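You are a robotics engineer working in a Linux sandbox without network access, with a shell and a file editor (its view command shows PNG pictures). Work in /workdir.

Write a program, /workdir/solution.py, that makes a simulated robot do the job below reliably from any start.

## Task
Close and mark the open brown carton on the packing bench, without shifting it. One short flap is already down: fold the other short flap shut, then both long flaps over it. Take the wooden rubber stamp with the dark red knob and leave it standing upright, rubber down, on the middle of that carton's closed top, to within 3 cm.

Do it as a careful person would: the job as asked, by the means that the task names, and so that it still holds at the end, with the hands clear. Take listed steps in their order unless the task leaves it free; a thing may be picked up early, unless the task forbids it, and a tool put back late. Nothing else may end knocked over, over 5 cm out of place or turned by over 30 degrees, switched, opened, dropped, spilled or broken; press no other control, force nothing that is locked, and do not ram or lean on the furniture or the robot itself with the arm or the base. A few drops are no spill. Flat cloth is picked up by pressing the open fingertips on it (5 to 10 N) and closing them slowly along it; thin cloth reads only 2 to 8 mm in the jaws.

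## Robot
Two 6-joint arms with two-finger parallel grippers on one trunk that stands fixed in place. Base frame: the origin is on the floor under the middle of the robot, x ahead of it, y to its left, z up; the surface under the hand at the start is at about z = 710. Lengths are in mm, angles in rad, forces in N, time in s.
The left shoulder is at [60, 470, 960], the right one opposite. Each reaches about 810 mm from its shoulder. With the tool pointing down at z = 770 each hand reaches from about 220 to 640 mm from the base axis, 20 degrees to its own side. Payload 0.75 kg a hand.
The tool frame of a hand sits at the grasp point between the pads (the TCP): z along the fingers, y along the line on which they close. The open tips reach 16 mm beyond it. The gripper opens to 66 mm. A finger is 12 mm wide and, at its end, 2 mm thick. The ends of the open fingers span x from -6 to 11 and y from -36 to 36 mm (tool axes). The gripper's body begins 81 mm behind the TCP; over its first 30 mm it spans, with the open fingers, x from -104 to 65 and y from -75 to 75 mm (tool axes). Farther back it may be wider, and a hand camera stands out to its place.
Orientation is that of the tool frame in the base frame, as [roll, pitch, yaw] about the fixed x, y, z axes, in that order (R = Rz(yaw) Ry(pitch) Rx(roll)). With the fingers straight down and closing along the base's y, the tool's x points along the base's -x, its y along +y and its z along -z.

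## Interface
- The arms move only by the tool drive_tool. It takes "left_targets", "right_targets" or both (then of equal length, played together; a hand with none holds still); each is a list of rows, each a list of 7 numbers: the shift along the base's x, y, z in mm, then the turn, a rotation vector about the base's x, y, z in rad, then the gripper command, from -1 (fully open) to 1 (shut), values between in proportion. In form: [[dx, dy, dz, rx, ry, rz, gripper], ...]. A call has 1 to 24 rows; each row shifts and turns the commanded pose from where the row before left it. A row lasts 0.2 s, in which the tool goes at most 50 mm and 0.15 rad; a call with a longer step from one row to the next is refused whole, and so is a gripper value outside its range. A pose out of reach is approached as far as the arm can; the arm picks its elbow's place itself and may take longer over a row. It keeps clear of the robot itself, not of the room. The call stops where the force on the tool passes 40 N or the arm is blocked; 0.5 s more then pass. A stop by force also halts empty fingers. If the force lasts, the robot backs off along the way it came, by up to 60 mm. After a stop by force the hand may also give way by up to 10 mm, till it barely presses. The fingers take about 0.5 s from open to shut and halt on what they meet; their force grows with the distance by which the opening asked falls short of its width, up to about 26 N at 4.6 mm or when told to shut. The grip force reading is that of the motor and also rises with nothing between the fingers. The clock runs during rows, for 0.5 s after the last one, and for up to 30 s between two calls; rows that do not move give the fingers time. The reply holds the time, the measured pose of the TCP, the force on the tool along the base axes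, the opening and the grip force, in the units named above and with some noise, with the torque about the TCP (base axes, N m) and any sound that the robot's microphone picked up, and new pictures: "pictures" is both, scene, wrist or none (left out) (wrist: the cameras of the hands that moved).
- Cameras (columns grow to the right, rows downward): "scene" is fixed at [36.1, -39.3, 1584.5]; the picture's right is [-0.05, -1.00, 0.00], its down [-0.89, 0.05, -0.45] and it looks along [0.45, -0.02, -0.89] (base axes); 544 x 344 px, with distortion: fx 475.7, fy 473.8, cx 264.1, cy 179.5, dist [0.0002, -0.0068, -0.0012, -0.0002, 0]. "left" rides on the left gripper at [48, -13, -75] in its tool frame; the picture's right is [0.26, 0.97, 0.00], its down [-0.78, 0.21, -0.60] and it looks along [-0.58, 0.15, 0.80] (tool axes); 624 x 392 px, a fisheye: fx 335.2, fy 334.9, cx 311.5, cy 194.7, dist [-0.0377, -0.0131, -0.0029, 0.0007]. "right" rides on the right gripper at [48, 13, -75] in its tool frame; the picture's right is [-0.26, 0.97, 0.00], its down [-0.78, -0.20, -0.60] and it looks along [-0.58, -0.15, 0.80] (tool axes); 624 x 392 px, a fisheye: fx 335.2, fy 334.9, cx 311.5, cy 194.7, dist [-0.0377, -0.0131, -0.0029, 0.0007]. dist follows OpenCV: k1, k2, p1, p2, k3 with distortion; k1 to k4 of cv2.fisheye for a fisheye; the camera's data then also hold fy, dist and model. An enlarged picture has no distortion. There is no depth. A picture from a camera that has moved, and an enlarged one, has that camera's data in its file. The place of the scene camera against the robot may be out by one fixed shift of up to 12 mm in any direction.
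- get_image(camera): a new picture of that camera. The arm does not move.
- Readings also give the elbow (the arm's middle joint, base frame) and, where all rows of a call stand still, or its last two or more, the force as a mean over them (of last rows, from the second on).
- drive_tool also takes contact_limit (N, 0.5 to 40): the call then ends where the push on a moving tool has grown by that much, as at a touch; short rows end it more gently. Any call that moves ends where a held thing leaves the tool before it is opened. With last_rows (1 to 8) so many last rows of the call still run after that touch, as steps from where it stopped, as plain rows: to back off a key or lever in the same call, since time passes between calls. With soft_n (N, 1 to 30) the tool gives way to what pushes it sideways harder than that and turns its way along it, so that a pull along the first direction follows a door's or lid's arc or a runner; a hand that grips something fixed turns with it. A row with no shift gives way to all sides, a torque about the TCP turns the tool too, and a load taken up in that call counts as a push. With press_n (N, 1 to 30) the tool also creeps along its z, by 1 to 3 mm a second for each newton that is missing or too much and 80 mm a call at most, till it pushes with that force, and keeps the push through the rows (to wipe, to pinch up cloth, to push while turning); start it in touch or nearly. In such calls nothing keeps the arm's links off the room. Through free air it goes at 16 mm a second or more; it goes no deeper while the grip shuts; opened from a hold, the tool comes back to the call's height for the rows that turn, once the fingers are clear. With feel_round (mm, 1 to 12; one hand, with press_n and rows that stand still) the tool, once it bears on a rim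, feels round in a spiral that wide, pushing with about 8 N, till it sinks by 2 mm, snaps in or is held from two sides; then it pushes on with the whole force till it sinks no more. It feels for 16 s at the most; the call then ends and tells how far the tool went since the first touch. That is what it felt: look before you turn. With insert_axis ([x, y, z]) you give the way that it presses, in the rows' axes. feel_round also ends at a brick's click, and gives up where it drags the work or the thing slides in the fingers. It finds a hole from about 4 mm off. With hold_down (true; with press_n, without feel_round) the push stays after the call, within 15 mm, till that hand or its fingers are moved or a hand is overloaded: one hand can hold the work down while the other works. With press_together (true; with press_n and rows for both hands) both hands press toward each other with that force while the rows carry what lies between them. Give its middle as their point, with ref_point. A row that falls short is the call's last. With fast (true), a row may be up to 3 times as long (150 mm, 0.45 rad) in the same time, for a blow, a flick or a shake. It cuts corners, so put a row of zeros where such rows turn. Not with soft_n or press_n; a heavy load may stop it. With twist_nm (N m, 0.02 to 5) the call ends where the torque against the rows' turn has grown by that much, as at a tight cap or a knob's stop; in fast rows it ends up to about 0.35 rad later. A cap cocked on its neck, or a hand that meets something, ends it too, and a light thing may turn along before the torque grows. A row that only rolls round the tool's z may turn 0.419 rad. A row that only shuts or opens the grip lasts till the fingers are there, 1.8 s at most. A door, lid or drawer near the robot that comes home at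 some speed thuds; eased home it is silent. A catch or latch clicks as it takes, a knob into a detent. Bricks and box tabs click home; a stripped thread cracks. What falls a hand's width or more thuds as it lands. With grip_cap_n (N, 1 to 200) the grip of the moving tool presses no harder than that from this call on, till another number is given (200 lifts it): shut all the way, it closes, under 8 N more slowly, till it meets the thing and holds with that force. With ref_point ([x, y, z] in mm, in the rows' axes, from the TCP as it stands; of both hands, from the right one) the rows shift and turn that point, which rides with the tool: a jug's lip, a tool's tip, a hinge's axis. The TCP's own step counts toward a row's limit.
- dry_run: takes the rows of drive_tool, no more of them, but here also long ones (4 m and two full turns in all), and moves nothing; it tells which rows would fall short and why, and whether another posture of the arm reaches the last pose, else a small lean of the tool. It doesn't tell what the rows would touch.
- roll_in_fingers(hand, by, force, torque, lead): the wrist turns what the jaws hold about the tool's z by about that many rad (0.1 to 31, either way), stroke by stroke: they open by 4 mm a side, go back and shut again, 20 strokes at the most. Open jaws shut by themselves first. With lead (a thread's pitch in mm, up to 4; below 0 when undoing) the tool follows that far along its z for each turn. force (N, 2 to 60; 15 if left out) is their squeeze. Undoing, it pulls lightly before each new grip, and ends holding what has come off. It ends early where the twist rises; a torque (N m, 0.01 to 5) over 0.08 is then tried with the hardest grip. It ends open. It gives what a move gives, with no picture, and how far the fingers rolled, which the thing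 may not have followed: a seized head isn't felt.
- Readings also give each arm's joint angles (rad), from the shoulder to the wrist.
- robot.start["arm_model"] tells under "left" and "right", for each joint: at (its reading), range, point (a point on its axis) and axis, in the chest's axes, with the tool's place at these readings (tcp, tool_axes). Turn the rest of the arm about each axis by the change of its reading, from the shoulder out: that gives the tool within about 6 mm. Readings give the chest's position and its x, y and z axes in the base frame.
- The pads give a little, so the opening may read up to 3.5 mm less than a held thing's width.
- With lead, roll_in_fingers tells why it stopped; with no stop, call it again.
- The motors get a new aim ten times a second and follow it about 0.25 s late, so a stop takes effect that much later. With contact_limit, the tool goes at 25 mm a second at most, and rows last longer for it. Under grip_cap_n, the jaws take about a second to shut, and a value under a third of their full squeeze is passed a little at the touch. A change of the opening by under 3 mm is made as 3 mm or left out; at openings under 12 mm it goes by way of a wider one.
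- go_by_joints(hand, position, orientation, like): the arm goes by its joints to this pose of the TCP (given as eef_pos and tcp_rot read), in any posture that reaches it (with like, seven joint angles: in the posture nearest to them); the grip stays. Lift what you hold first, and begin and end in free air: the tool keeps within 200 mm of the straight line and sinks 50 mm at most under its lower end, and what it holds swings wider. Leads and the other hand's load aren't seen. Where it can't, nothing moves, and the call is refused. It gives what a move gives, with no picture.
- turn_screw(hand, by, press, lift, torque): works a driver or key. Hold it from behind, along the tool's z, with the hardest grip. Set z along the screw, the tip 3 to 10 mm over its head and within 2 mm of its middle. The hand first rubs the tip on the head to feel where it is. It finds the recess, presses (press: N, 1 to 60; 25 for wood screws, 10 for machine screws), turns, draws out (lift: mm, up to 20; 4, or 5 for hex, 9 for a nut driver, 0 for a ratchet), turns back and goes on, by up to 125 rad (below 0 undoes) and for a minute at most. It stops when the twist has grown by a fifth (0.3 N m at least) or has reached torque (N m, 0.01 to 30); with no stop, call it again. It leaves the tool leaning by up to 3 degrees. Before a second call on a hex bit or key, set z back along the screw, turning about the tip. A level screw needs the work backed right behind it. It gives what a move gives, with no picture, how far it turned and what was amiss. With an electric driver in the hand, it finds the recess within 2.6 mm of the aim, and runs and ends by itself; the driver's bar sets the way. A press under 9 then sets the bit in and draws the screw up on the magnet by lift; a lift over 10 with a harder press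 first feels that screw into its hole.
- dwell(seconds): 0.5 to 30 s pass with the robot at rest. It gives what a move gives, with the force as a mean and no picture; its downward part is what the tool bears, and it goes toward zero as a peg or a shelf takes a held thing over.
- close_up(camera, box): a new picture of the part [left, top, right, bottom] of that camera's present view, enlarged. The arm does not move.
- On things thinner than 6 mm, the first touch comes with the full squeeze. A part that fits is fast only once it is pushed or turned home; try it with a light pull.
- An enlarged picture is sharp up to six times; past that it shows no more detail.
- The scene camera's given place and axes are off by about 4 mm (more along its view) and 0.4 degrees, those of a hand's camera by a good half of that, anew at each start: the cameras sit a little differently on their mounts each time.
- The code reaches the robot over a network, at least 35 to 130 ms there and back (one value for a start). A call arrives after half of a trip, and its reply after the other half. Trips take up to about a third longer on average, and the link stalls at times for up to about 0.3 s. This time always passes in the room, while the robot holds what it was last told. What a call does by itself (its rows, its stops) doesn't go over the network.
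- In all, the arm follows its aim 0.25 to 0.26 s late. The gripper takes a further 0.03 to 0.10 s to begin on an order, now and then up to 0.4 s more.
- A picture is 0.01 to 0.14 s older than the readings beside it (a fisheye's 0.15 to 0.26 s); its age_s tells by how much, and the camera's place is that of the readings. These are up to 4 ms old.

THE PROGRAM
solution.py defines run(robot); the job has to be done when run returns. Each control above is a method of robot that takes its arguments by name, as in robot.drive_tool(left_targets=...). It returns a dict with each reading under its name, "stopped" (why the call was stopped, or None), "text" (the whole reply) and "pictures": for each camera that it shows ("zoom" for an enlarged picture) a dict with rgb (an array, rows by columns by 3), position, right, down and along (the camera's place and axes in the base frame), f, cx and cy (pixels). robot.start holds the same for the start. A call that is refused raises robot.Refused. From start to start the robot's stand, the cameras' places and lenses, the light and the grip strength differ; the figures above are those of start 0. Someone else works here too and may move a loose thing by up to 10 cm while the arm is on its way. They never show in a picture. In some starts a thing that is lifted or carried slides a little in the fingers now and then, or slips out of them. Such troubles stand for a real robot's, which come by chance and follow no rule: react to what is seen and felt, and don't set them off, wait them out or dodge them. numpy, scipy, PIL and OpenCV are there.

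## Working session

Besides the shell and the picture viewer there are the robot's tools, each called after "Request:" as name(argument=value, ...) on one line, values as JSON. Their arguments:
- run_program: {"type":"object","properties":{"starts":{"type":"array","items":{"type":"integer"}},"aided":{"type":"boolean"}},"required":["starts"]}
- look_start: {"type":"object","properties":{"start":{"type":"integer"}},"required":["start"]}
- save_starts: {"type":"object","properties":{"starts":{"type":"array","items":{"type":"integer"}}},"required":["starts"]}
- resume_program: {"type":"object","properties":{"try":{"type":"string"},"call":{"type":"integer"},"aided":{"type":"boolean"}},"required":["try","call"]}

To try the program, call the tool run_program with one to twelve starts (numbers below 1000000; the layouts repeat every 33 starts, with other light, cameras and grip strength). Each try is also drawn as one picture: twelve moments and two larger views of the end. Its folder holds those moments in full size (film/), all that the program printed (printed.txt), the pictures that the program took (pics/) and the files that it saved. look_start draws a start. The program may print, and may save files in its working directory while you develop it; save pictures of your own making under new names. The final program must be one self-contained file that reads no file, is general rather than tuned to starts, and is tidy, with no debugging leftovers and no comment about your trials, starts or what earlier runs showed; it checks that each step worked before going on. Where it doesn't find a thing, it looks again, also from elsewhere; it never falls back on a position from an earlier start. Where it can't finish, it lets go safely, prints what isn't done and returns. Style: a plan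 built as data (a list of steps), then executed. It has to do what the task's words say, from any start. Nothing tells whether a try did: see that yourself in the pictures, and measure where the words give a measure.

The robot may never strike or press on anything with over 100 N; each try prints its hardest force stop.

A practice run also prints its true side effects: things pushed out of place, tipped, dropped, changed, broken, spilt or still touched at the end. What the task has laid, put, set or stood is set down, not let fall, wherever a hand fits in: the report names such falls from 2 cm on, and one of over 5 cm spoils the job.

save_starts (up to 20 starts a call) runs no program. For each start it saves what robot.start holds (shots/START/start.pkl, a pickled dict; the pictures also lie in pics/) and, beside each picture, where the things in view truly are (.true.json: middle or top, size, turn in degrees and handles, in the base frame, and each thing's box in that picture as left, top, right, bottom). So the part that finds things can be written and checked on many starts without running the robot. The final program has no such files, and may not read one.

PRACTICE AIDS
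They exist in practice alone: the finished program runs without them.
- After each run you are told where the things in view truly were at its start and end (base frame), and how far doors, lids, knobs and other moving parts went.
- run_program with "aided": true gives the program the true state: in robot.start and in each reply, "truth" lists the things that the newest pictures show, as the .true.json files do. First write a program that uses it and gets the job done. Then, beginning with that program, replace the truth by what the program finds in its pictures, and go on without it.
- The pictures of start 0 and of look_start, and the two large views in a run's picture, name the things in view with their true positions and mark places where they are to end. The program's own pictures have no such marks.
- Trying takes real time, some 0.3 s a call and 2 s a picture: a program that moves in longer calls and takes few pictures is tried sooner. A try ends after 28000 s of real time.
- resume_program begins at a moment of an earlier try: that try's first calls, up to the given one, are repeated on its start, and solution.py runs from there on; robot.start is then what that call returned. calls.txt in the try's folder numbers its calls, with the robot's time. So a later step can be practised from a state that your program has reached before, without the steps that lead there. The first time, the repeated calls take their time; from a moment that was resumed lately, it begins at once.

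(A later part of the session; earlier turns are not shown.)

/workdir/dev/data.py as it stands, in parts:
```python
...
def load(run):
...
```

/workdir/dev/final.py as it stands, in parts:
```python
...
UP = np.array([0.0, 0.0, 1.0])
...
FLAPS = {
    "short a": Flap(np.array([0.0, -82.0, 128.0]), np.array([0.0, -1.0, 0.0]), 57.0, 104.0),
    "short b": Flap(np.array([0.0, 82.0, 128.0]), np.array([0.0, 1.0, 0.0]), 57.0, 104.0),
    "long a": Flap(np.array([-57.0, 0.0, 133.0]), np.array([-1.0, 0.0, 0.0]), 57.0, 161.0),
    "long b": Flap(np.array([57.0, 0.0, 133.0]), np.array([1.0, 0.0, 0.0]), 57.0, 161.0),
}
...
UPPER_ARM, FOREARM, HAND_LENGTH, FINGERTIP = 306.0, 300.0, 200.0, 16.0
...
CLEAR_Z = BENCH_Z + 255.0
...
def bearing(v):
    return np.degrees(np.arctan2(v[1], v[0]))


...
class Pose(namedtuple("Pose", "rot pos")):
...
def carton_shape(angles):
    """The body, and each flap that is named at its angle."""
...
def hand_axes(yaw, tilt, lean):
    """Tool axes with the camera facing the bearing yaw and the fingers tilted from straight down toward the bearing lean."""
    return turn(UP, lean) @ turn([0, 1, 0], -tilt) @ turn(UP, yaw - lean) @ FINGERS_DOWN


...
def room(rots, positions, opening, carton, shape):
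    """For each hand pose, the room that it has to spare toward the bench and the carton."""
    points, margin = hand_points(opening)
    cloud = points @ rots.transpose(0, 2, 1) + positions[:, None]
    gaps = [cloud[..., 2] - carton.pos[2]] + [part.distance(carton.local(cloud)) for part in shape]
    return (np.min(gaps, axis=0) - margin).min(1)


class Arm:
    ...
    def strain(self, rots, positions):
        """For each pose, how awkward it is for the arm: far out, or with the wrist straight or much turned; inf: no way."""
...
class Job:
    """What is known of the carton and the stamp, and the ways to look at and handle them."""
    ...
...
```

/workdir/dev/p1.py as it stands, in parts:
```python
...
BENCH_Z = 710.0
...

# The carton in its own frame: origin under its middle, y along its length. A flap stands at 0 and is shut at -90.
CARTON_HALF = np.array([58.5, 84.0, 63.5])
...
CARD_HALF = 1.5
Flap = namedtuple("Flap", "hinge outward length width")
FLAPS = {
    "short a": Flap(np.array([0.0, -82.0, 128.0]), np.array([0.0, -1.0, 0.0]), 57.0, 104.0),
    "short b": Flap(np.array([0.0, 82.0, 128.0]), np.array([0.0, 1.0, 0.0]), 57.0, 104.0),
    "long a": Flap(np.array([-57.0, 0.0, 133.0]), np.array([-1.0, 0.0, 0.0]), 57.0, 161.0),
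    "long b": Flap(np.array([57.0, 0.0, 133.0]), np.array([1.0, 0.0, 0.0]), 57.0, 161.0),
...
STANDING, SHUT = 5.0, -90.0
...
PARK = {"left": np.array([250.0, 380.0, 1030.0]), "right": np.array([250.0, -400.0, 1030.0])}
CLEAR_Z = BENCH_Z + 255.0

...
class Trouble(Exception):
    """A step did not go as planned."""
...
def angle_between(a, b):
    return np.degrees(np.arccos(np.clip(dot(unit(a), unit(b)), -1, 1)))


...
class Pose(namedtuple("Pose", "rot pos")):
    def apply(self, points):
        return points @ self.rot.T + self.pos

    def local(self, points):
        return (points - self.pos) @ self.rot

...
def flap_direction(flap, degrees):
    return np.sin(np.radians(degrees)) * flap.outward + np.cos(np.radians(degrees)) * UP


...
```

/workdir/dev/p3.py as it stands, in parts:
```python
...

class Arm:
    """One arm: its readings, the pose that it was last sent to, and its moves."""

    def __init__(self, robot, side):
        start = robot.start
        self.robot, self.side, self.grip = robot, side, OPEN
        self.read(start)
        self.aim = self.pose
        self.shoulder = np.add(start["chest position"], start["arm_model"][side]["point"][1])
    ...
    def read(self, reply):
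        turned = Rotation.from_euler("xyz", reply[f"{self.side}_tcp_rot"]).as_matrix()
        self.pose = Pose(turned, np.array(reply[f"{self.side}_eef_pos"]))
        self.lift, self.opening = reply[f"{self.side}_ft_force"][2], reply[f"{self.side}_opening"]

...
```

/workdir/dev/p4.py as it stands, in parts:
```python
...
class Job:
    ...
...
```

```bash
            found = fit_carton(view, self.angles, guess)
            if found.match > CARTON_MATCH and np.linalg.norm((found.pose.pos - self.carton.pos)[:2]) > 20:
                raise Trouble("the carton has been moved")

    # Flaps

    def flaps_shut(self, names):
        return all(self.angles[name] == SHUT for name in names)

    def fingertip_path(self, name):
        """From beside a flap, over its arc, to just above its shut place; wider if it leans out or was missed before."""
        flap, radius = FLAPS[name], 41.0
        lead_in = [(35, 41), (22, 41), (10, 41)]
        if self.angles[name] > STANDING or self.folds[name]:
            lead_in = [(65, 20), (53, 23), (42, 28), (31, 33), (21, 37), (10, 40)]
        path = [flap.hinge + out * flap.outward + up * UP for out, up in lead_in]
        path += [flap.hinge + radius * flap_direction(flap, angle) + 2 * UP for angle in np.linspace(0, -75, 7)]
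        return self.carton.apply(np.array(path))

    def choose_push(self, name):
        """The arm and tool axes that follow a flap's path with most ease and room, the camera facing the carton."""
        path, inward = self.fingertip_path(name), bearing(-self.carton.rot @ FLAPS[name].outward)
        options = np.array(list(product((-45, -20, 0, 20, 45), range(0, 41, 5), range(0, 360, 15))))
        rots = np.array([hand_axes(inward + askew, tilt, lean) for askew, tilt, lean in options])
        beside, upright, shut = (point - FINGERTIP * rots[..., 2] for point in (path[0], path[-7], path[-1] - 12 * UP))
        others = carton_shape({other: angle for other, angle in self.angles.items() if other != name and angle != SHUT})
        spare = np.min([room(rots, beside, 0, self.carton, carton_shape(self.angles)) - 5,
                        room(rots, upright, 0, self.carton, others),
                        room(rots, shut + 20 * UP, 0, self.carton, others)], axis=0)
        cost = (options[:, 0] / 60) ** 2 + (options[:, 1] / 30) ** 2 + (np.maximum(16 - spare, 0) / 5) ** 2
        hover = beside * [1, 1, 0] + CLEAR_Z * UP
        costs = {arm: cost + np.mean([arm.strain(rots, stop) for stop in (hover, beside, shut)], axis=0) + 0.2 * (arm is not self.surveyor)
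                 for arm in self.arms.values()}
        arm = min(costs, key=lambda each: costs[each].min())
        if not np.isfinite(costs[arm].min()) or spare[costs[arm].argmin()] < 0:
            raise Trouble("the flap is out of reach")
        return arm, rots[costs[arm].argmin()]

    def fold(self, names):
        """Push the nearest of these flaps that is still up through its arc with the shut fingers, and press it home."""
        name = min((name for name in names if self.angles[name] != SHUT),
                   key=lambda name: np.linalg.norm(self.carton.apply(FLAPS[name].hinge)[:2]))
        arm, rot = self.choose_push(name)
        self.survey_with(arm)
        path = self.fingertip_path(name) - FINGERTIP * rot[:, 2]
        arm.move(Pose(rot, at_height(path[0], CLEAR_Z)), rest=2)
        self.confirm_carton(arm)
        self.folds[name] += 1
        arm.set_grip(CLOSED)
        arm.move(Pose(rot, path[0] + 25 * UP), pace=20)
        for point in path:
            arm.steer(point)
        if not arm.lower_to_touch(self.carton.apply(FLAPS[name].hinge)[2] + CARD_HALF + 2 - FINGERTIP * rot[2, 2]):
            raise Trouble("the fingers did not come to rest on the shut flap")
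        self.angles = {**self.angles, name: SHUT}
        arm.rise()

    # The stamp

    def stamp_in_place(self):
        return self.miss is not None and np.linalg.norm(self.miss) < CENTRED

    @staticmethod
    def approach(rots, stamp):
        """Where the TCP is to look at the stamp, to be just short of it, and to grip its knob."""
        lying = angle_between(stamp.rot[:, 2], UP) > 45
        return [stamp.pos - rots @ np.array(knob, float) for knob in ((-45, 0, 110), (0, 0, 45), (0, 0, 7 if lying else 2))]

    def choose_grasp(self, stamp, arms):
        """The arm, and the tool axes for taking and for placing: jaws square to the handle, with most ease and room."""
        goal, shape = self.carton.apply((CARTON_TOP + KNOB_HEIGHT) * UP), carton_shape(self.angles)
        tilts, yaws = np.arange(-76, 77, 4), np.arange(0, 360, 10)
        grips = np.array([hand_axes(yaw, tilt, yaw) for tilt in tilts for yaw in yaws])
        handle = stamp.rot if angle_between(stamp.rot[:, 2], UP) > UPRIGHT else np.eye(3)
        picks, above = handle @ grips, np.tile(goal + 30 * UP, (len(grips), 1))
        stops = self.approach(picks, stamp) + [np.tile(at_height(stamp.pos, above[0, 2]), (len(grips), 1))]
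        pick_room = np.min([room(picks, stop, WIDEST, self.carton, shape) for stop in stops[:3]], axis=0)
        place_room = room(grips, above - 30 * UP, WIDEST, self.carton, shape)
        pick_cost, place_cost = (np.where(spare > -3, (np.maximum(12 - spare, 0) / 6) ** 2, np.inf) for spare in (pick_room, place_room))
        pick_cost = pick_cost + (angle_between(picks[..., 2], -UP) / 40) ** 2
        swing = ((yaws[:, None] - yaws + 180) % 360 - 180) / 90
        best, least = None, np.inf
        for arm in arms:
            taking = pick_cost + np.mean([arm.strain(picks, stop) for stop in stops], axis=0)
            placing = place_cost + arm.strain(grips, above)
            cost = taking.reshape(len(tilts), -1, 1) + placing.reshape(len(tilts), 1, -1) + (handle[2, 2] > 0.7) * swing ** 2
            if cost.min() < least:
                tilt, pick, place = np.unravel_index(cost.argmin(), cost.shape)
                best, least = Grasp(arm, picks[tilt * len(yaws) + pick], grips[tilt * len(yaws) + place]), cost.min()
        if not best:
            raise Trouble("no hand can take the stamp where it is")
        return best

    def take_stamp(self, arm, rot, stamp):
        """Go to the knob in three stages, measuring it anew at each, and grip it. Returns where it was."""
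        lookout = Pose(rot, self.approach(rot, stamp)[0])
        arm.move(lookout.at_height(max(CLEAR_Z, lookout.pos[2])), lookout, pace=25, rest=2)
        view = self.view(arm.side)
        guesses = likeliest(view, STAMP, [stamp.shifted(rise * UP) for rise in (-15, 0, 15)], 30, 3, 2)
        found = best_of((fit_stamp(view, guess, 6, (3, 3, 6)) for guess in guesses), STAMP_MATCH)
        for stage in (1, 2):
            if not found:
                break
            point = self.approach(rot, found.pose)[stage]
            arm.steer(point, pace=12)
            arm.settle(point, within=4 if stage == 1 else 2.5)
            arm.move(rest=1)
            found = best_of([fit_stamp(self.view(arm.side), found.pose, 4, (2, 2, 3))], STAMP_MATCH)
        if not found:
            raise Trouble("the stamp is not where it was")
        arm.settle(self.approach(rot, found.pose)[2])
        self.taken_from = arm.pose
        arm.set_grip(CLOSED)
        if not arm.holds():
            raise Trouble("the fingers missed the knob")
        return found.pose

    def stamp_in_hand(self, arm, expected):
        """The stamp's pose in the tool frame, as the hand's camera now shows it."""
        if not arm.holds():
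            raise Trouble("the stamp has slipped out of the fingers")
        view, guess = self.view(arm.side), Pose(arm.pose.rot @ expected.rot, arm.pose.apply(expected.pos))
        guesses = [Pose(turn(arm.pose.rot[:, 1], swing) @ guess.rot, guess.pos) for swing in (0, -18, 18)]
        found = best_of((fit_stamp(view, each, 4, 6) for each in guesses), STAMP_MATCH)
        return Pose(arm.pose.rot.T @ found.seen.rot, arm.pose.local(found.seen.pos)) if found else expected

    def righted(self, arm, rot, held, goal):
        """Tool axes near rot that hold the stamp as nearly upright over the goal as the arm can."""
        axis = rot @ held.rot[:, 2]
        tilt = angle_between(axis, UP)
        if tilt < 7:
            return rot
        options = np.array(list(product(np.linspace(0, tilt, 7), range(-40, 41, 10))))
        rots = np.array([turn(UP, yaw) @ turn(np.cross(axis, UP), amount) @ rot for amount, yaw in options])
        cost = arm.strain(rots, goal - rots @ held.pos) + ((tilt - options[:, 0]) / 4) ** 2 + (options[:, 1] / 40) ** 2
        if not np.isfinite(cost.min()) or tilt - options[cost.argmin(), 0] > UPRIGHT:
            raise Trouble("the stamp has turned too far in the fingers")
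        return rots[cost.argmin()]

    def set_down(self, arm, pose):
        """Lower what the hand holds till it bears near that pose, let go and draw back."""
        arm.move(Pose(pose.rot, arm.aim.pos))
        arm.settle(at_height(pose.pos, arm.pose.pos[2]), within=3)
        arm.move(arm.aim.at_height(pose.pos[2] + 10), pace=6)
        arm.lower_to_touch(pose.pos[2])
        self.release(arm)

    @staticmethod
    def release(arm):
        arm.set_grip(OPEN)
        arm.move(arm.pose.shifted(-25 * arm.pose.rot[:, 2] + 15 * UP), arm.pose.shifted(-60 * arm.pose.rot[:, 2] + 25 * UP), pace=12)

    def move_stamp(self):
        """Take the stamp by its knob and stand it on the middle of the top."""
        found = self.look_around(self.sight_stamp)
        if not found:
            raise Trouble("the stamp is not to be seen")
        grasp = self.choose_grasp(found.pose, self.arms.values())
        arm = grasp.arm
        self.survey(arm)
        stamp = self.take_stamp(arm, grasp.pick, found.pose)
        held = Pose(arm.pose.rot.T @ stamp.rot, arm.pose.local(stamp.pos))
        goal = self.carton.apply((CARTON_TOP + KNOB_HEIGHT) * UP) if self.miss is None else stamp.pos - self.miss
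        above = Pose(grasp.place, goal - grasp.place @ held.pos + 35 * UP)
        arm.move(arm.aim.at_height(above.pos[2]), pace=15)
        arm.settle(at_height(arm.aim.pos, above.pos[2]), within=12)
        arm.move(above.at_height(arm.aim.pos[2]), pace=15, rest=2)
        held = self.stamp_in_hand(arm, held)
        rot = self.righted(arm, grasp.place, held, goal + 35 * UP)
        foot = rot @ held.apply(-KNOB_HEIGHT * UP)
        self.set_down(arm, Pose(rot, goal - KNOB_HEIGHT * UP - foot))

    # Ending a step

    def park(self, but=None):
        for arm in self.arms.values():
            if arm is not but:
                arm.park()

    def let_go(self):
        """Put back what a hand still holds, and take both hands out of the way."""
        for arm in self.arms.values():
            try:
                if arm.holds() and self.taken_from:
                    arm.rise()
                    arm.move(self.taken_from.at_height(CLEAR_Z), pace=15)
                    self.set_down(arm, self.taken_from)
                elif arm.aim.pos[2] < CLEAR_Z and (arm.grip == OPEN or self.flaps_shut(FLAPS)):
                    self.release(arm)
                arm.park()
            except Trouble as trouble:
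                print(f"While clearing the hands: {trouble}")


Step = namedtuple("Step", "task act check")

PLAN = [
    Step("fold the short flap shut", lambda job: job.fold(SHORT_FLAPS), lambda job: job.flaps_shut(SHORT_FLAPS)),
    Step("fold one long flap over it", lambda job: job.fold(LONG_FLAPS), lambda job: any(job.flaps_shut([name]) for name in LONG_FLAPS)),
    Step("fold the other long flap", lambda job: job.fold(LONG_FLAPS), lambda job: job.flaps_shut(LONG_FLAPS)),
    Step("stand the stamp on the middle of the top", Job.move_stamp, Job.stamp_in_place),
]


def run(robot):
    """Look, do the first step that is not yet seen to be done, and look again."""
    job, undone, tries = Job(robot), PLAN, Counter()
    for _ in range(ROUNDS):
        try:
            job.survey(job.surveyor)
            undone = [step for step in PLAN if not step.check(job)]
            if not undone or tries[undone[0].task] == TRIES:
                break
            tries[undone[0].task] += 1
            undone[0].act(job)
        except (Trouble, robot.Refused) as trouble:
            print(f"Setback: {trouble}")
            job.let_go()
    job.let_go()
    for step in undone:
        print(f"Not done: {step.task}")
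    if not undone:
        print(f"The carton is shut, and the stamp stands {np.linalg.norm(job.miss):.0f} mm from the middle of its top.")
E
cat > harness.py <<'E'


# ---- dev harness
import pickle, time, traceback
np.set_printoptions(precision=1, suppress=True, linewidth=220)
_LOG, _TXT, _TRUTH, _LAST = [], [], {}, {}
def _pr(*a): _TXT.append(' '.join(' '.join(str(x).split()) for x in a))
def _state():
    out = []
    for k, t in _TRUTH.items():
        if 'flap' in k: out.append('%s%.0f' % (k.split()[2][0], t['now']))
    c, s = _TRUTH.get('packing carton'), _TRUTH.get('rubber stamp')
    return ' '.join(sorted(out)) + (' C%s/%.0f' % (c['centre'][:2], c['yaw']) if c else '') + (' S%s/%.0f/%.0f' % (s['centre'], s['yaw'], s['tilt']) if s else '')
class _Proxy:
    def __init__(s, r): s.r, s.start, s.Refused = r, r.start, r.Refused; s.n = 0; s.note(r.start, 'start', {})
    def note(s, r, name, k):
        for t in r.get('truth') or []: _TRUTH[t['name']] = t
        if 'left_eef_pos' in r: _LAST.update({a: b for a, b in r.items() if a not in ('pictures', 'truth', 'text', 'arm_model')})
        if r.get('pictures'): _LOG.append(dict(pics=r['pictures'], truth=dict(_TRUTH), read=dict(_LAST), tag=_STACK[-1] if _STACK else '', n=s.n))
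        if name == 'drive_tool':
            h = 'left' if 'left_targets' in k else 'right'
            _pr('   #%d' % s.n, h[0], len(k[h + '_targets']), 't%.0f' % r['time'], np.array(r[h + '_eef_pos']), 'F', np.array(r[h + '_ft_force']), 'op', r[h + '_opening'], 'j', np.degrees(r[h + '_joint angles'][4:]).round(), r['stopped'] or '', _state(), *[l for l in r['text'].split('\n') if 'hear' in l])
    def __getattr__(s, name):
        def call(**k):
            s.n += 1; r = getattr(s.r, name)(**k); s.note(r, name, k); return r
        return call
_STACK = []
def _show(v):
    if isinstance(v, Fit): return 'Fit(%s yaw %.0f tilt %.0f s%.2f m%.2f sh%.2f)' % (v.pose.pos, bearing(v.pose.rot[:, 0]), angle_between(v.pose.rot[:, 2], UP), v.score, v.match, v.share)
    if isinstance(v, Sighting): return _show(v.fit)
    if isinstance(v, Pose): return 'Pose(%s z%s)' % (v.pos, (v.rot[:, 2] * 100).round())
    if isinstance(v, Arm): return v.side
    if isinstance(v, np.ndarray) and v.shape == (3, 3): return 'R(yaw %.0f tilt %.0f lean %.0f)' % (bearing(-v[:, 0]), angle_between(v[:, 2], -UP), bearing(v[:, 2]))
    if isinstance(v, tuple): return ' '.join(_show(x) for x in v)
    if isinstance(v, (View, Job, list, dict)) and not isinstance(v, dict): return ''
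    return str(v)
def _trace(owner, name, args=True):
    f = owner[name] if isinstance(owner, dict) else getattr(owner, name)
    def g(*a, **k):
        _STACK.append(name)
        try: v = f(*a, **k)
        except Trouble as t: _pr(name, 'TROUBLE', t); raise
        finally: _STACK.pop()
        _pr(name, *([_show(x) for x in a if not isinstance(x, dict)] if args else []), '->', _show(v) if name != 'flap_misfit' else (v * 100).round()); return v
    if isinstance(owner, dict): owner[name] = g
    else: setattr(owner, name, g)
for _n in 'sight_carton sight_stamp read_flaps stamp_miss confirm_carton choose_push choose_grasp take_stamp stamp_in_hand righted set_down survey'.split(): _trace(Job, _n)
_trace(Arm, 'lower_to_touch')
for _n in ('fit_carton', 'fit_stamp'): _trace(globals(), _n, False)
_trace(globals(), 'flap_misfit')
_run = run
def run(robot):
    try: _run(_Proxy(robot))
    except Exception: print(traceback.format_exc())
    finally:
        pickle.dump(_LOG, open('log.pkl', 'wb')); open('rep.txt', 'w').write('\n'.join(_TXT) + '\n')
E
cat > build.sh <<'E'
#!/bin/bash
# build.sh [extra files]: solution.py = parts + extras
cd /workdir/dev; cat p1.py p2.py p3.py p4.py > final.py; cat final.py "$@" > ../solution.py; python3 -c "import sys; sys.path.insert(0,'/workdir'); import solution"; rm -rf /workdir/__pycache__
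E
chmod +x build.sh; ./build.sh harness.py
cat > t12.py <<'E'
import pickle,time,numpy as np,final as S
np.set_printoptions(precision=1,suppress=True)
class R: start=pickle.load(open('../shots/0/start.pkl','rb'))
j=S.Job(R)
def sh(v): return 'R(yaw %.0f tilt %.0f lean %.0f)' % (S.bearing(-v[:, 0]), S.angle_between(v[:, 2], -S.UP), S.bearing(v[:, 2]))
for y in(0,50,100):
    j.carton=S.Pose(np.eye(3),np.array([420,y,710.])); j.angles={**dict.fromkeys(S.FLAPS,5.),'short b':-90.}
    for n in('short a','long a','long b'):
        t=time.time(); a,r=j.choose_push(n); j.folds[n]=1; a2,r2=j.choose_push(n); j.folds[n]=0; print(y,n,a.side,sh(r),'| wide',a2.side,sh(r2),'%.1fs'%(time.time()-t)); j.angles[n]=-90.; j.surveyor=a
    t=time.time(); g=j.choose_grasp(S.Pose(np.eye(3),np.array([364,y-248,785.])),j.arms.values()); print(g.arm.side,sh(g.pick),sh(g.place),'%.1fs'%(time.time()-t))
    for pos in([380,y-150,724],[300,y-100,724],[420,y,858]):
        out=[]
        for yaw in range(0,360,45):
            try: g=j.choose_grasp(S.Pose(S.turn(S.UP,yaw)@S.STAMP_RESTS[1][0],np.array(pos,float)),j.arms.values()); out.append('%s %.0f/%.0f'%(g.arm.side[0],S.angle_between(g.pick[:,2],-S.UP),S.angle_between(g.place[:,2],-S.UP)))
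            except S.Trouble: out.append('none')
        print('  lying',pos,out)
E
python3 t12.py
```

```text
0 short a right R(yaw 90 tilt 15 lean 90) | wide right R(yaw 90 tilt 10 lean 60) 0.3s
0 long a right R(yaw -1 tilt 20 lean 15) | wide right R(yaw 19 tilt 15 lean 60) 0.3sTraceback (most recent call last):
  File "/workdir/dev/t12.py", line 9, in <module>
    t=time.time(); a,r=j.choose_push(n); j.folds[n]=1; a2,r2=j.choose_push(n); j.folds[n]=0; print(y,n,a.side,sh(r),'| wide',a2.side,sh(r2),'%.1fs'%(time.time()-t)); j.angles[n]=-90.; j.surveyor=a
                       ~~~~~~~~~~~~~^^^
  File "/workdir/dev/final.py", line 717, in choose_push
    raise Trouble("the flap is out of reach")
final.Trouble: the flap is out of reach
```

```bash
cd /workdir/dev && cat > t13.py <<'E'
import pickle,time,numpy as np,final as S
from final import *
np.set_printoptions(precision=1,suppress=True,linewidth=200)
class R: start=pickle.load(open('../shots/0/start.pkl','rb'))
self=S.Job(R); name='long b'
self.carton=S.Pose(np.eye(3),np.array([420,0,710.])); self.angles={**dict.fromkeys(S.FLAPS,-90.),'long b':5.}
for w in(0,1):
    self.folds[name]=w
    path, inward = self.fingertip_path(name), bearing(-self.carton.rot @ FLAPS[name].outward)
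    options = np.array(list(product((-90,-70,-45, -20, 0, 20, 45,70,90), range(0, 51, 5), range(0, 360, 15))))
    rots = np.array([hand_axes(inward + askew, tilt, lean) for askew, tilt, lean in options])
    beside, upright, shut = (point - FINGERTIP * rots[..., 2] for point in (path[0], path[-7], path[-1] - 12 * UP))
    sp=room(rots, beside, 0, self.carton, carton_shape(self.angles))
    arm=self.arms['left']; st=np.array([arm.strain(rots,p) for p in(beside*[1,1,0]+CLEAR_Z*UP,beside,shut)])
    c=st.mean(0)+(options[:, 0] / 60) ** 2 + (options[:, 1] / 30) ** 2 + (np.maximum(16 - sp, 0) / 5) ** 2
    for i in np.argsort(c)[:8]: print(options[i],'%.1f'%sp[i],st[:,i],'%.1f'%c[i])
E
python3 t13.py
```

```text
[ 70  30 285] 2.4 [4.5 3.  0.9] 12.5
[ 45  40 270] 3.3 [5.  4.  2.7] 12.7
[ 70  25 315] 1.2 [4.6 2.8 0.4] 13.5
[ 45  30 285] 1.1 [5.  3.5 1.5] 13.8
[ 45  45 270] 2.3 [4.4 3.8 3.5] 14.2
[ 70  30 300] -0.1 [3.2 1.9 0.6] 14.6
[ 45  35 285] -0.6 [3.7 2.7 1.9] 15.7
[ 45  50 270] 1.3 [4.1 3.8 4.3] 16.1
[ 70  50 270] 10.4 [5.4 4.5 3.5] 9.9
[ 70  40 285] 4.1 [4.1 2.9 2.3] 11.9
[-70  50 270] 6.9 [6.5 5.  3. ] 12.3
[-90  40 285] 4.9 [5.  3.4 2.4] 12.6
[ 45  50 270] 4.5 [6.  5.2 4.3] 13.8
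[ 90  40 285] 2.1 [3.8 2.5 1.8] 14.5
[ 70  45 285] 1.8 [3.2 2.7 3.8] 14.9
[  0  35 300] 0.7 [5.6 4.2 3.4] 15.0
```

```bash
cd /workdir/dev && python3 - <<'E'
s=open('p1.py').read()
s=s.replace('"hinge outward length width")','"hinge outward length width leeway")').replace("57.0, 104.0)","57.0, 104.0, 0.0)").replace("57.0, 161.0)","57.0, 161.0, 20.0)")
s=s.replace("A flap stands at 0 and is shut at -90.","A flap stands at 0 and is shut at -90;\n# leeway is how far off its middle it may be pushed.")
s=s.replace("CLEAR_Z = BENCH_Z + 255.0","CLEAR_Z = BENCH_Z + 250.0")
open('p1.py','w').write(s)
s=open('p4.py').read()
i=s.index("    def fingertip_path"); j=s.index("    def fold(")
s=s[:i]+'''    def fingertip_path(self, name, arm):
        """From beside a flap, over its arc, to just above its shut place; wider if it leans out or was missed before."""
        flap, radius = FLAPS[name], 41.0
        along = np.cross(UP, flap.outward)
        pivot = flap.hinge + along * np.clip(self.carton.local(arm.shoulder) @ along, -flap.leeway, flap.leeway)
        lead_in = [(35, 41), (22, 41), (10, 41)]
        if self.angles[name] > STANDING or self.folds[name]:
            lead_in = [(65, 20), (53, 23), (42, 28), (31, 33), (21, 37), (10, 40)]
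        path = [pivot + out * flap.outward + up * UP for out, up in lead_in]
        path += [pivot + radius * flap_direction(flap, angle) + 2 * UP for angle in np.linspace(0, -75, 7)]
        return self.carton.apply(np.array(path))

    def choose_push(self, name):
        """The arm and tool axes that follow a flap's path with most ease and room, the camera facing the carton."""
        inward = bearing(-self.carton.rot @ FLAPS[name].outward)
        options = np.array(list(product(range(-90, 91, 30), range(0, 46, 5), range(0, 360, 15))))
        rots = np.array([hand_axes(inward + askew, tilt, lean) for askew, tilt, lean in options])
        others = carton_shape({other: angle for other, angle in self.angles.items() if other != name and angle != SHUT})
        best, least = None, np.inf
        for arm in self.arms.values():
            path = self.fingertip_path(name, arm)
            beside, upright, shut = (path[index] - FINGERTIP * rots[..., 2] for index in (0, -7, -1))
            past_it = room(rots, beside, 0, self.carton, carton_shape(self.angles))
            past_others = np.min([room(rots, stop, 0, self.carton, others) for stop in (beside, upright, shut)], axis=0)
            cost = np.mean([arm.strain(rots, stop) for stop in (beside * [1, 1, 0] + CLEAR_Z * UP, beside, shut)], axis=0)
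            cost += (options[:, 0] / 70) ** 2 + (options[:, 1] / 30) ** 2 + 0.3 * (arm is not self.surveyor)
            cost += crowding(past_it + 8, 16) + crowding(past_others, 12)
            if cost.min() < least:
                best, least = (arm, rots[cost.argmin()]), cost.min()
        if not best:
            raise Trouble("the flap is out of reach")
        return best

'''+s[j:]
s=s.replace("self.fingertip_path(name) -","self.fingertip_path(name, arm) -")
s=s.replace("""        pick_cost, place_cost = (np.where(spare > -3, (np.maximum(12 - spare, 0) / 6) ** 2, np.inf) for spare in (pick_room, place_room))
        pick_cost = pick_cost + (angle_between(picks[..., 2], -UP) / 40) ** 2
""","""        pick_cost, place_cost = crowding(pick_room, 12) + (angle_between(picks[..., 2], -UP) / 40) ** 2, crowding(place_room, 12)
""")
open('p4.py','w').write(s)
s=open('p3.py').read()
s=s.replace('''class Arm:''','''def crowding(spare, wanted):
    """A cost for having less room to spare than is wanted; inf where there is none."""
    return np.where(spare > -3, (np.maximum(wanted - spare, 0) / 5) ** 2, np.inf)


class Arm:''')
open('p3.py','w').write(s)
E
./build.sh harness.py; python3 t12.py
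```

```text
0 short a right R(yaw 90 tilt 10 lean 45) | wide right R(yaw 90 tilt 10 lean 30) 1.1s
0 long a right R(yaw 30 tilt 10 lean 60) | wide right R(yaw 30 tilt 10 lean 60) 0.9s
0 long b right R(yaw 124 tilt 30 lean 75) | wide right R(yaw 93 tilt 35 lean 75) 0.7s
right R(yaw 80 tilt 20 lean 80) R(yaw 60 tilt 20 lean 60) 0.3s
  lying [380, -150, 724] ['none', 'none', 'none', 'none', 'none', 'none', 'r 36/52', 'r 40/48']
  lying [300, -100, 724] ['none', 'none', 'none', 'r 48/40', 'r 36/52', 'r 24/64', 'r 36/52', 'none']
  lying [420, 0, 858] ['r 23/76', 'l 41/48', 'l 52/36', 'l 28/60', 'l 52/36', 'r 28/60', 'r 52/36', 'r 41/48']
50 short a right R(yaw 91 tilt 15 lean 60) | wide right R(yaw 91 tilt 15 lean 60) 1.2s
50 long a left R(yaw -30 tilt 5 lean -75) | wide left R(yaw -30 tilt 5 lean -75) 1.0s
50 long b left R(yaw -123 tilt 25 lean -75) | wide left R(yaw -92 tilt 25 lean -60) 0.8s
right R(yaw 90 tilt 32 lean 90) R(yaw 60 tilt 32 lean 60) 0.4s
  lying [380, -100, 724] ['none', 'none', 'none', 'none', 'none', 'none', 'r 36/52', 'r 40/48']
  lying [300, -50, 724] ['none', 'none', 'none', 'r 40/48', 'r 36/52', 'r 20/68', 'r 36/52', 'none']
  lying [420, 50, 858] ['l 23/76', 'l 52/36', 'l 16/72', 'l 16/72', 'l 16/72', 'r 32/56', 'r 48/40', 'r 23/76']
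100 short a right R(yaw 91 tilt 25 lean 75) | wide right R(yaw 92 tilt 20 lean 60) 1.2s
100 long a left R(yaw -30 tilt 0 lean 0) | wide left R(yaw -30 tilt 0 lean 0) 1.0s
100 long b left R(yaw -121 tilt 15 lean -60) | wide left R(yaw -92 tilt 20 lean -45) 0.8s
left R(yaw -50 tilt 36 lean -50) R(yaw -60 tilt 36 lean -60) 0.4s
  lying [380, -50, 724] ['none', 'none', 'none', 'none', 'none', 'none', 'r 36/52', 'r 40/48']
  lying [300, 0, 724] ['none', 'none', 'none', 'none', 'r 36/52', 'l 16/72', 'r 36/52', 'none']
  lying [420, 100, 858] ['l 12/76', 'l 56/32', 'l 12/76', 'l 12/76', 'l 12/76', 'l 56/32', 'r 44/44', 'l 12/76']
```

Request:
run_program(starts=[0,1,2], aided=true)

```text
start 0: the program ran to its end; ended at 161 s after 135 calls; force stops 0; side effects: none; picture: runs/008_start0/film.png
truly, at the start (base frame, mm): packing carton right flap middle [420.0, -85.0, 866.0], turned to 5.0 degrees (shut -90.0, open 60.0); packing carton back flap middle [479.0, 0.0, 870.0], turned to 4.0 degrees (shut -90.0, open 60.0); packing carton front flap middle [360.0, 0.0, 870.0], turned to 6.0 degrees (shut -90.0, open 60.0); rubber stamp middle [364.0, -248.0, 761.0], turned -90.0 degrees; packing carton middle [420.0, 0.0, 773.0], turned -90.0 degrees; packing carton left flap middle [420.0, 53.0, 837.0], turned to -90.0 degrees (shut -90.0, open 60.0); jar candle middle [420.0, 0.0, 761.0], turned -90.0 degrees; ink pad middle [400.0, -248.0, 718.0], turned -90.0 degrees
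truly, at the end (base frame, mm): packing carton right flap middle [421.0, -52.0, 837.0], turned to -90.0 degrees (shut -90.0, open 60.0); packing carton back flap middle [450.0, 1.0, 842.0], turned to -90.0 degrees (shut -90.0, open 60.0); packing carton front flap middle [392.0, 1.0, 842.0], turned to -90.0 degrees (shut -90.0, open 60.0); rubber stamp middle [424.0, 6.0, 881.0], turned -113.0 degrees; packing carton middle [421.0, 1.0, 773.0], turned -90.0 degrees; ink pad middle [400.0, -248.0, 718.0], turned -90.0 degrees; packing carton left flap middle [421.0, 55.0, 837.0], turned to -90.0 degrees (shut -90.0, open 60.0); dispatch card middle [480.0, 550.0, 710.0], turned -87.0 degrees
truly, parts that move: packing carton right flap turns from -90 (shut) to 60 (open) degrees: 5 at the start, -90 to 5 on the way, -90 at the end; packing carton back flap turns from -90 (shut) to 60 (open) degrees: 4 at the start, -90 to 4.1 on the way, -90 at the end; packing carton front flap turns from -90 (shut) to 60 (open) degrees: 6 at the start, -90 to 6 on the way, -90 at the end; packing carton left flap turns from -90 (shut) to 60 (open) degrees: -90 at the start, -90 to -90 on the way, -90 at the end
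The carton is shut, and the stamp stands 7 mm from the middle of its top.

start 1: the program ran to its end; ended at 176 s after 146 calls; force stops 0; side effects: none; picture: runs/008_start1/film.png
truly, at the start (base frame, mm): packing carton right flap middle [420.0, 15.0, 866.0], turned to 5.0 degrees (shut -90.0, open 60.0); packing carton back flap middle [479.0, 100.0, 870.0], turned to 4.0 degrees (shut -90.0, open 60.0); packing carton front flap middle [360.0, 100.0, 870.0], turned to 6.0 degrees (shut -90.0, open 60.0); rubber stamp middle [364.0, -148.0, 761.0], turned -90.0 degrees; packing carton middle [420.0, 100.0, 773.0], turned -90.0 degrees; packing carton left flap middle [420.0, 153.0, 837.0], turned to -90.0 degrees (shut -90.0, open 60.0); jar candle middle [420.0, 100.0, 761.0], turned -90.0 degrees; ink pad middle [400.0, -148.0, 718.0], turned -90.0 degrees
truly, at the end (base frame, mm): packing carton right flap middle [421.0, 46.0, 837.0], turned to -90.0 degrees (shut -90.0, open 60.0); packing carton back flap middle [450.0, 99.0, 842.0], turned to -90.0 degrees (shut -90.0, open 60.0); packing carton front flap middle [392.0, 100.0, 842.0], turned to -90.0 degrees (shut -90.0, open 60.0); rubber stamp middle [428.0, 92.0, 881.0], turned -91.0 degrees; packing carton middle [421.0, 100.0, 773.0], turned -90.0 degrees; packing carton left flap middle [421.0, 153.0, 837.0], turned to -90.0 degrees (shut -90.0, open 60.0); ink pad middle [400.0, -148.0, 718.0], turned -90.0 degrees
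truly, parts that move: packing carton right flap turns from -90 (shut) to 60 (open) degrees: 5 at the start, -90 to 5 on the way, -90 at the end; packing carton back flap turns from -90 (shut) to 60 (open) degrees: 4 at the start, -90 to 4.1 on the way, -90 at the end; packing carton front flap turns from -90 (shut) to 60 (open) degrees: 6 at the start, -90 to 6.1 on the way, -90 at the end; packing carton left flap turns from -90 (shut) to 60 (open) degrees: -90 at the start, -90 to -90 on the way, -90 at the end
The carton is shut, and the stamp stands 11 mm from the middle of its top.

start 2: the program ran to its end; ended at 178 s after 155 calls; force stops 0; side effects: none; picture: runs/008_start2/film.png
truly, at the start (base frame, mm): packing carton right flap middle [420.0, -34.0, 866.0], turned to 5.0 degrees (shut -90.0, open 60.0); packing carton back flap middle [479.0, 50.0, 870.0], turned to 4.0 degrees (shut -90.0, open 60.0); packing carton front flap middle [360.0, 50.0, 870.0], turned to 6.0 degrees (shut -90.0, open 60.0); rubber stamp middle [364.0, -198.0, 761.0], turned -90.0 degrees; packing carton middle [420.0, 50.0, 773.0], turned -90.0 degrees; packing carton left flap middle [420.0, 103.0, 837.0], turned to -90.0 degrees (shut -90.0, open 60.0); jar candle middle [420.0, 50.0, 761.0], turned -90.0 degrees; ink pad middle [400.0, -198.0, 718.0], turned -90.0 degrees
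truly, at the end (base frame, mm): packing carton right flap middle [421.0, -3.0, 837.0], turned to -90.0 degrees (shut -90.0, open 60.0); packing carton back flap middle [450.0, 50.0, 842.0], turned to -90.0 degrees (shut -90.0, open 60.0); packing carton front flap middle [392.0, 50.0, 842.0], turned to -90.0 degrees (shut -90.0, open 60.0); rubber stamp middle [433.0, 52.0, 881.0], turned -138.0 degrees; packing carton middle [421.0, 50.0, 773.0], turned -90.0 degrees; packing carton left flap middle [421.0, 104.0, 837.0], turned to -90.0 degrees (shut -90.0, open 60.0); ink pad middle [400.0, -198.0, 718.0], turned -90.0 degrees
truly, parts that move: packing carton right flap turns from -90 (shut) to 60 (open) degrees: 5 at the start, -90 to 5 on the way, -90 at the end; packing carton back flap turns from -90 (shut) to 60 (open) degrees: 4 at the start, -90 to 4.1 on the way, -90 at the end; packing carton front flap turns from -90 (shut) to 60 (open) degrees: 6 at the start, -90 to 6 on the way, -90 at the end; packing carton left flap turns from -90 (shut) to 60 (open) degrees: -90 at the start, -90 to -90 on the way, -90 at the end; sheet end turns from -120 (shut) to 120 (open) degrees: 0 at the start, 0 to 0 on the way, 0 at the end
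The carton is shut, and the stamp stands 14 mm from the middle of its top.
```

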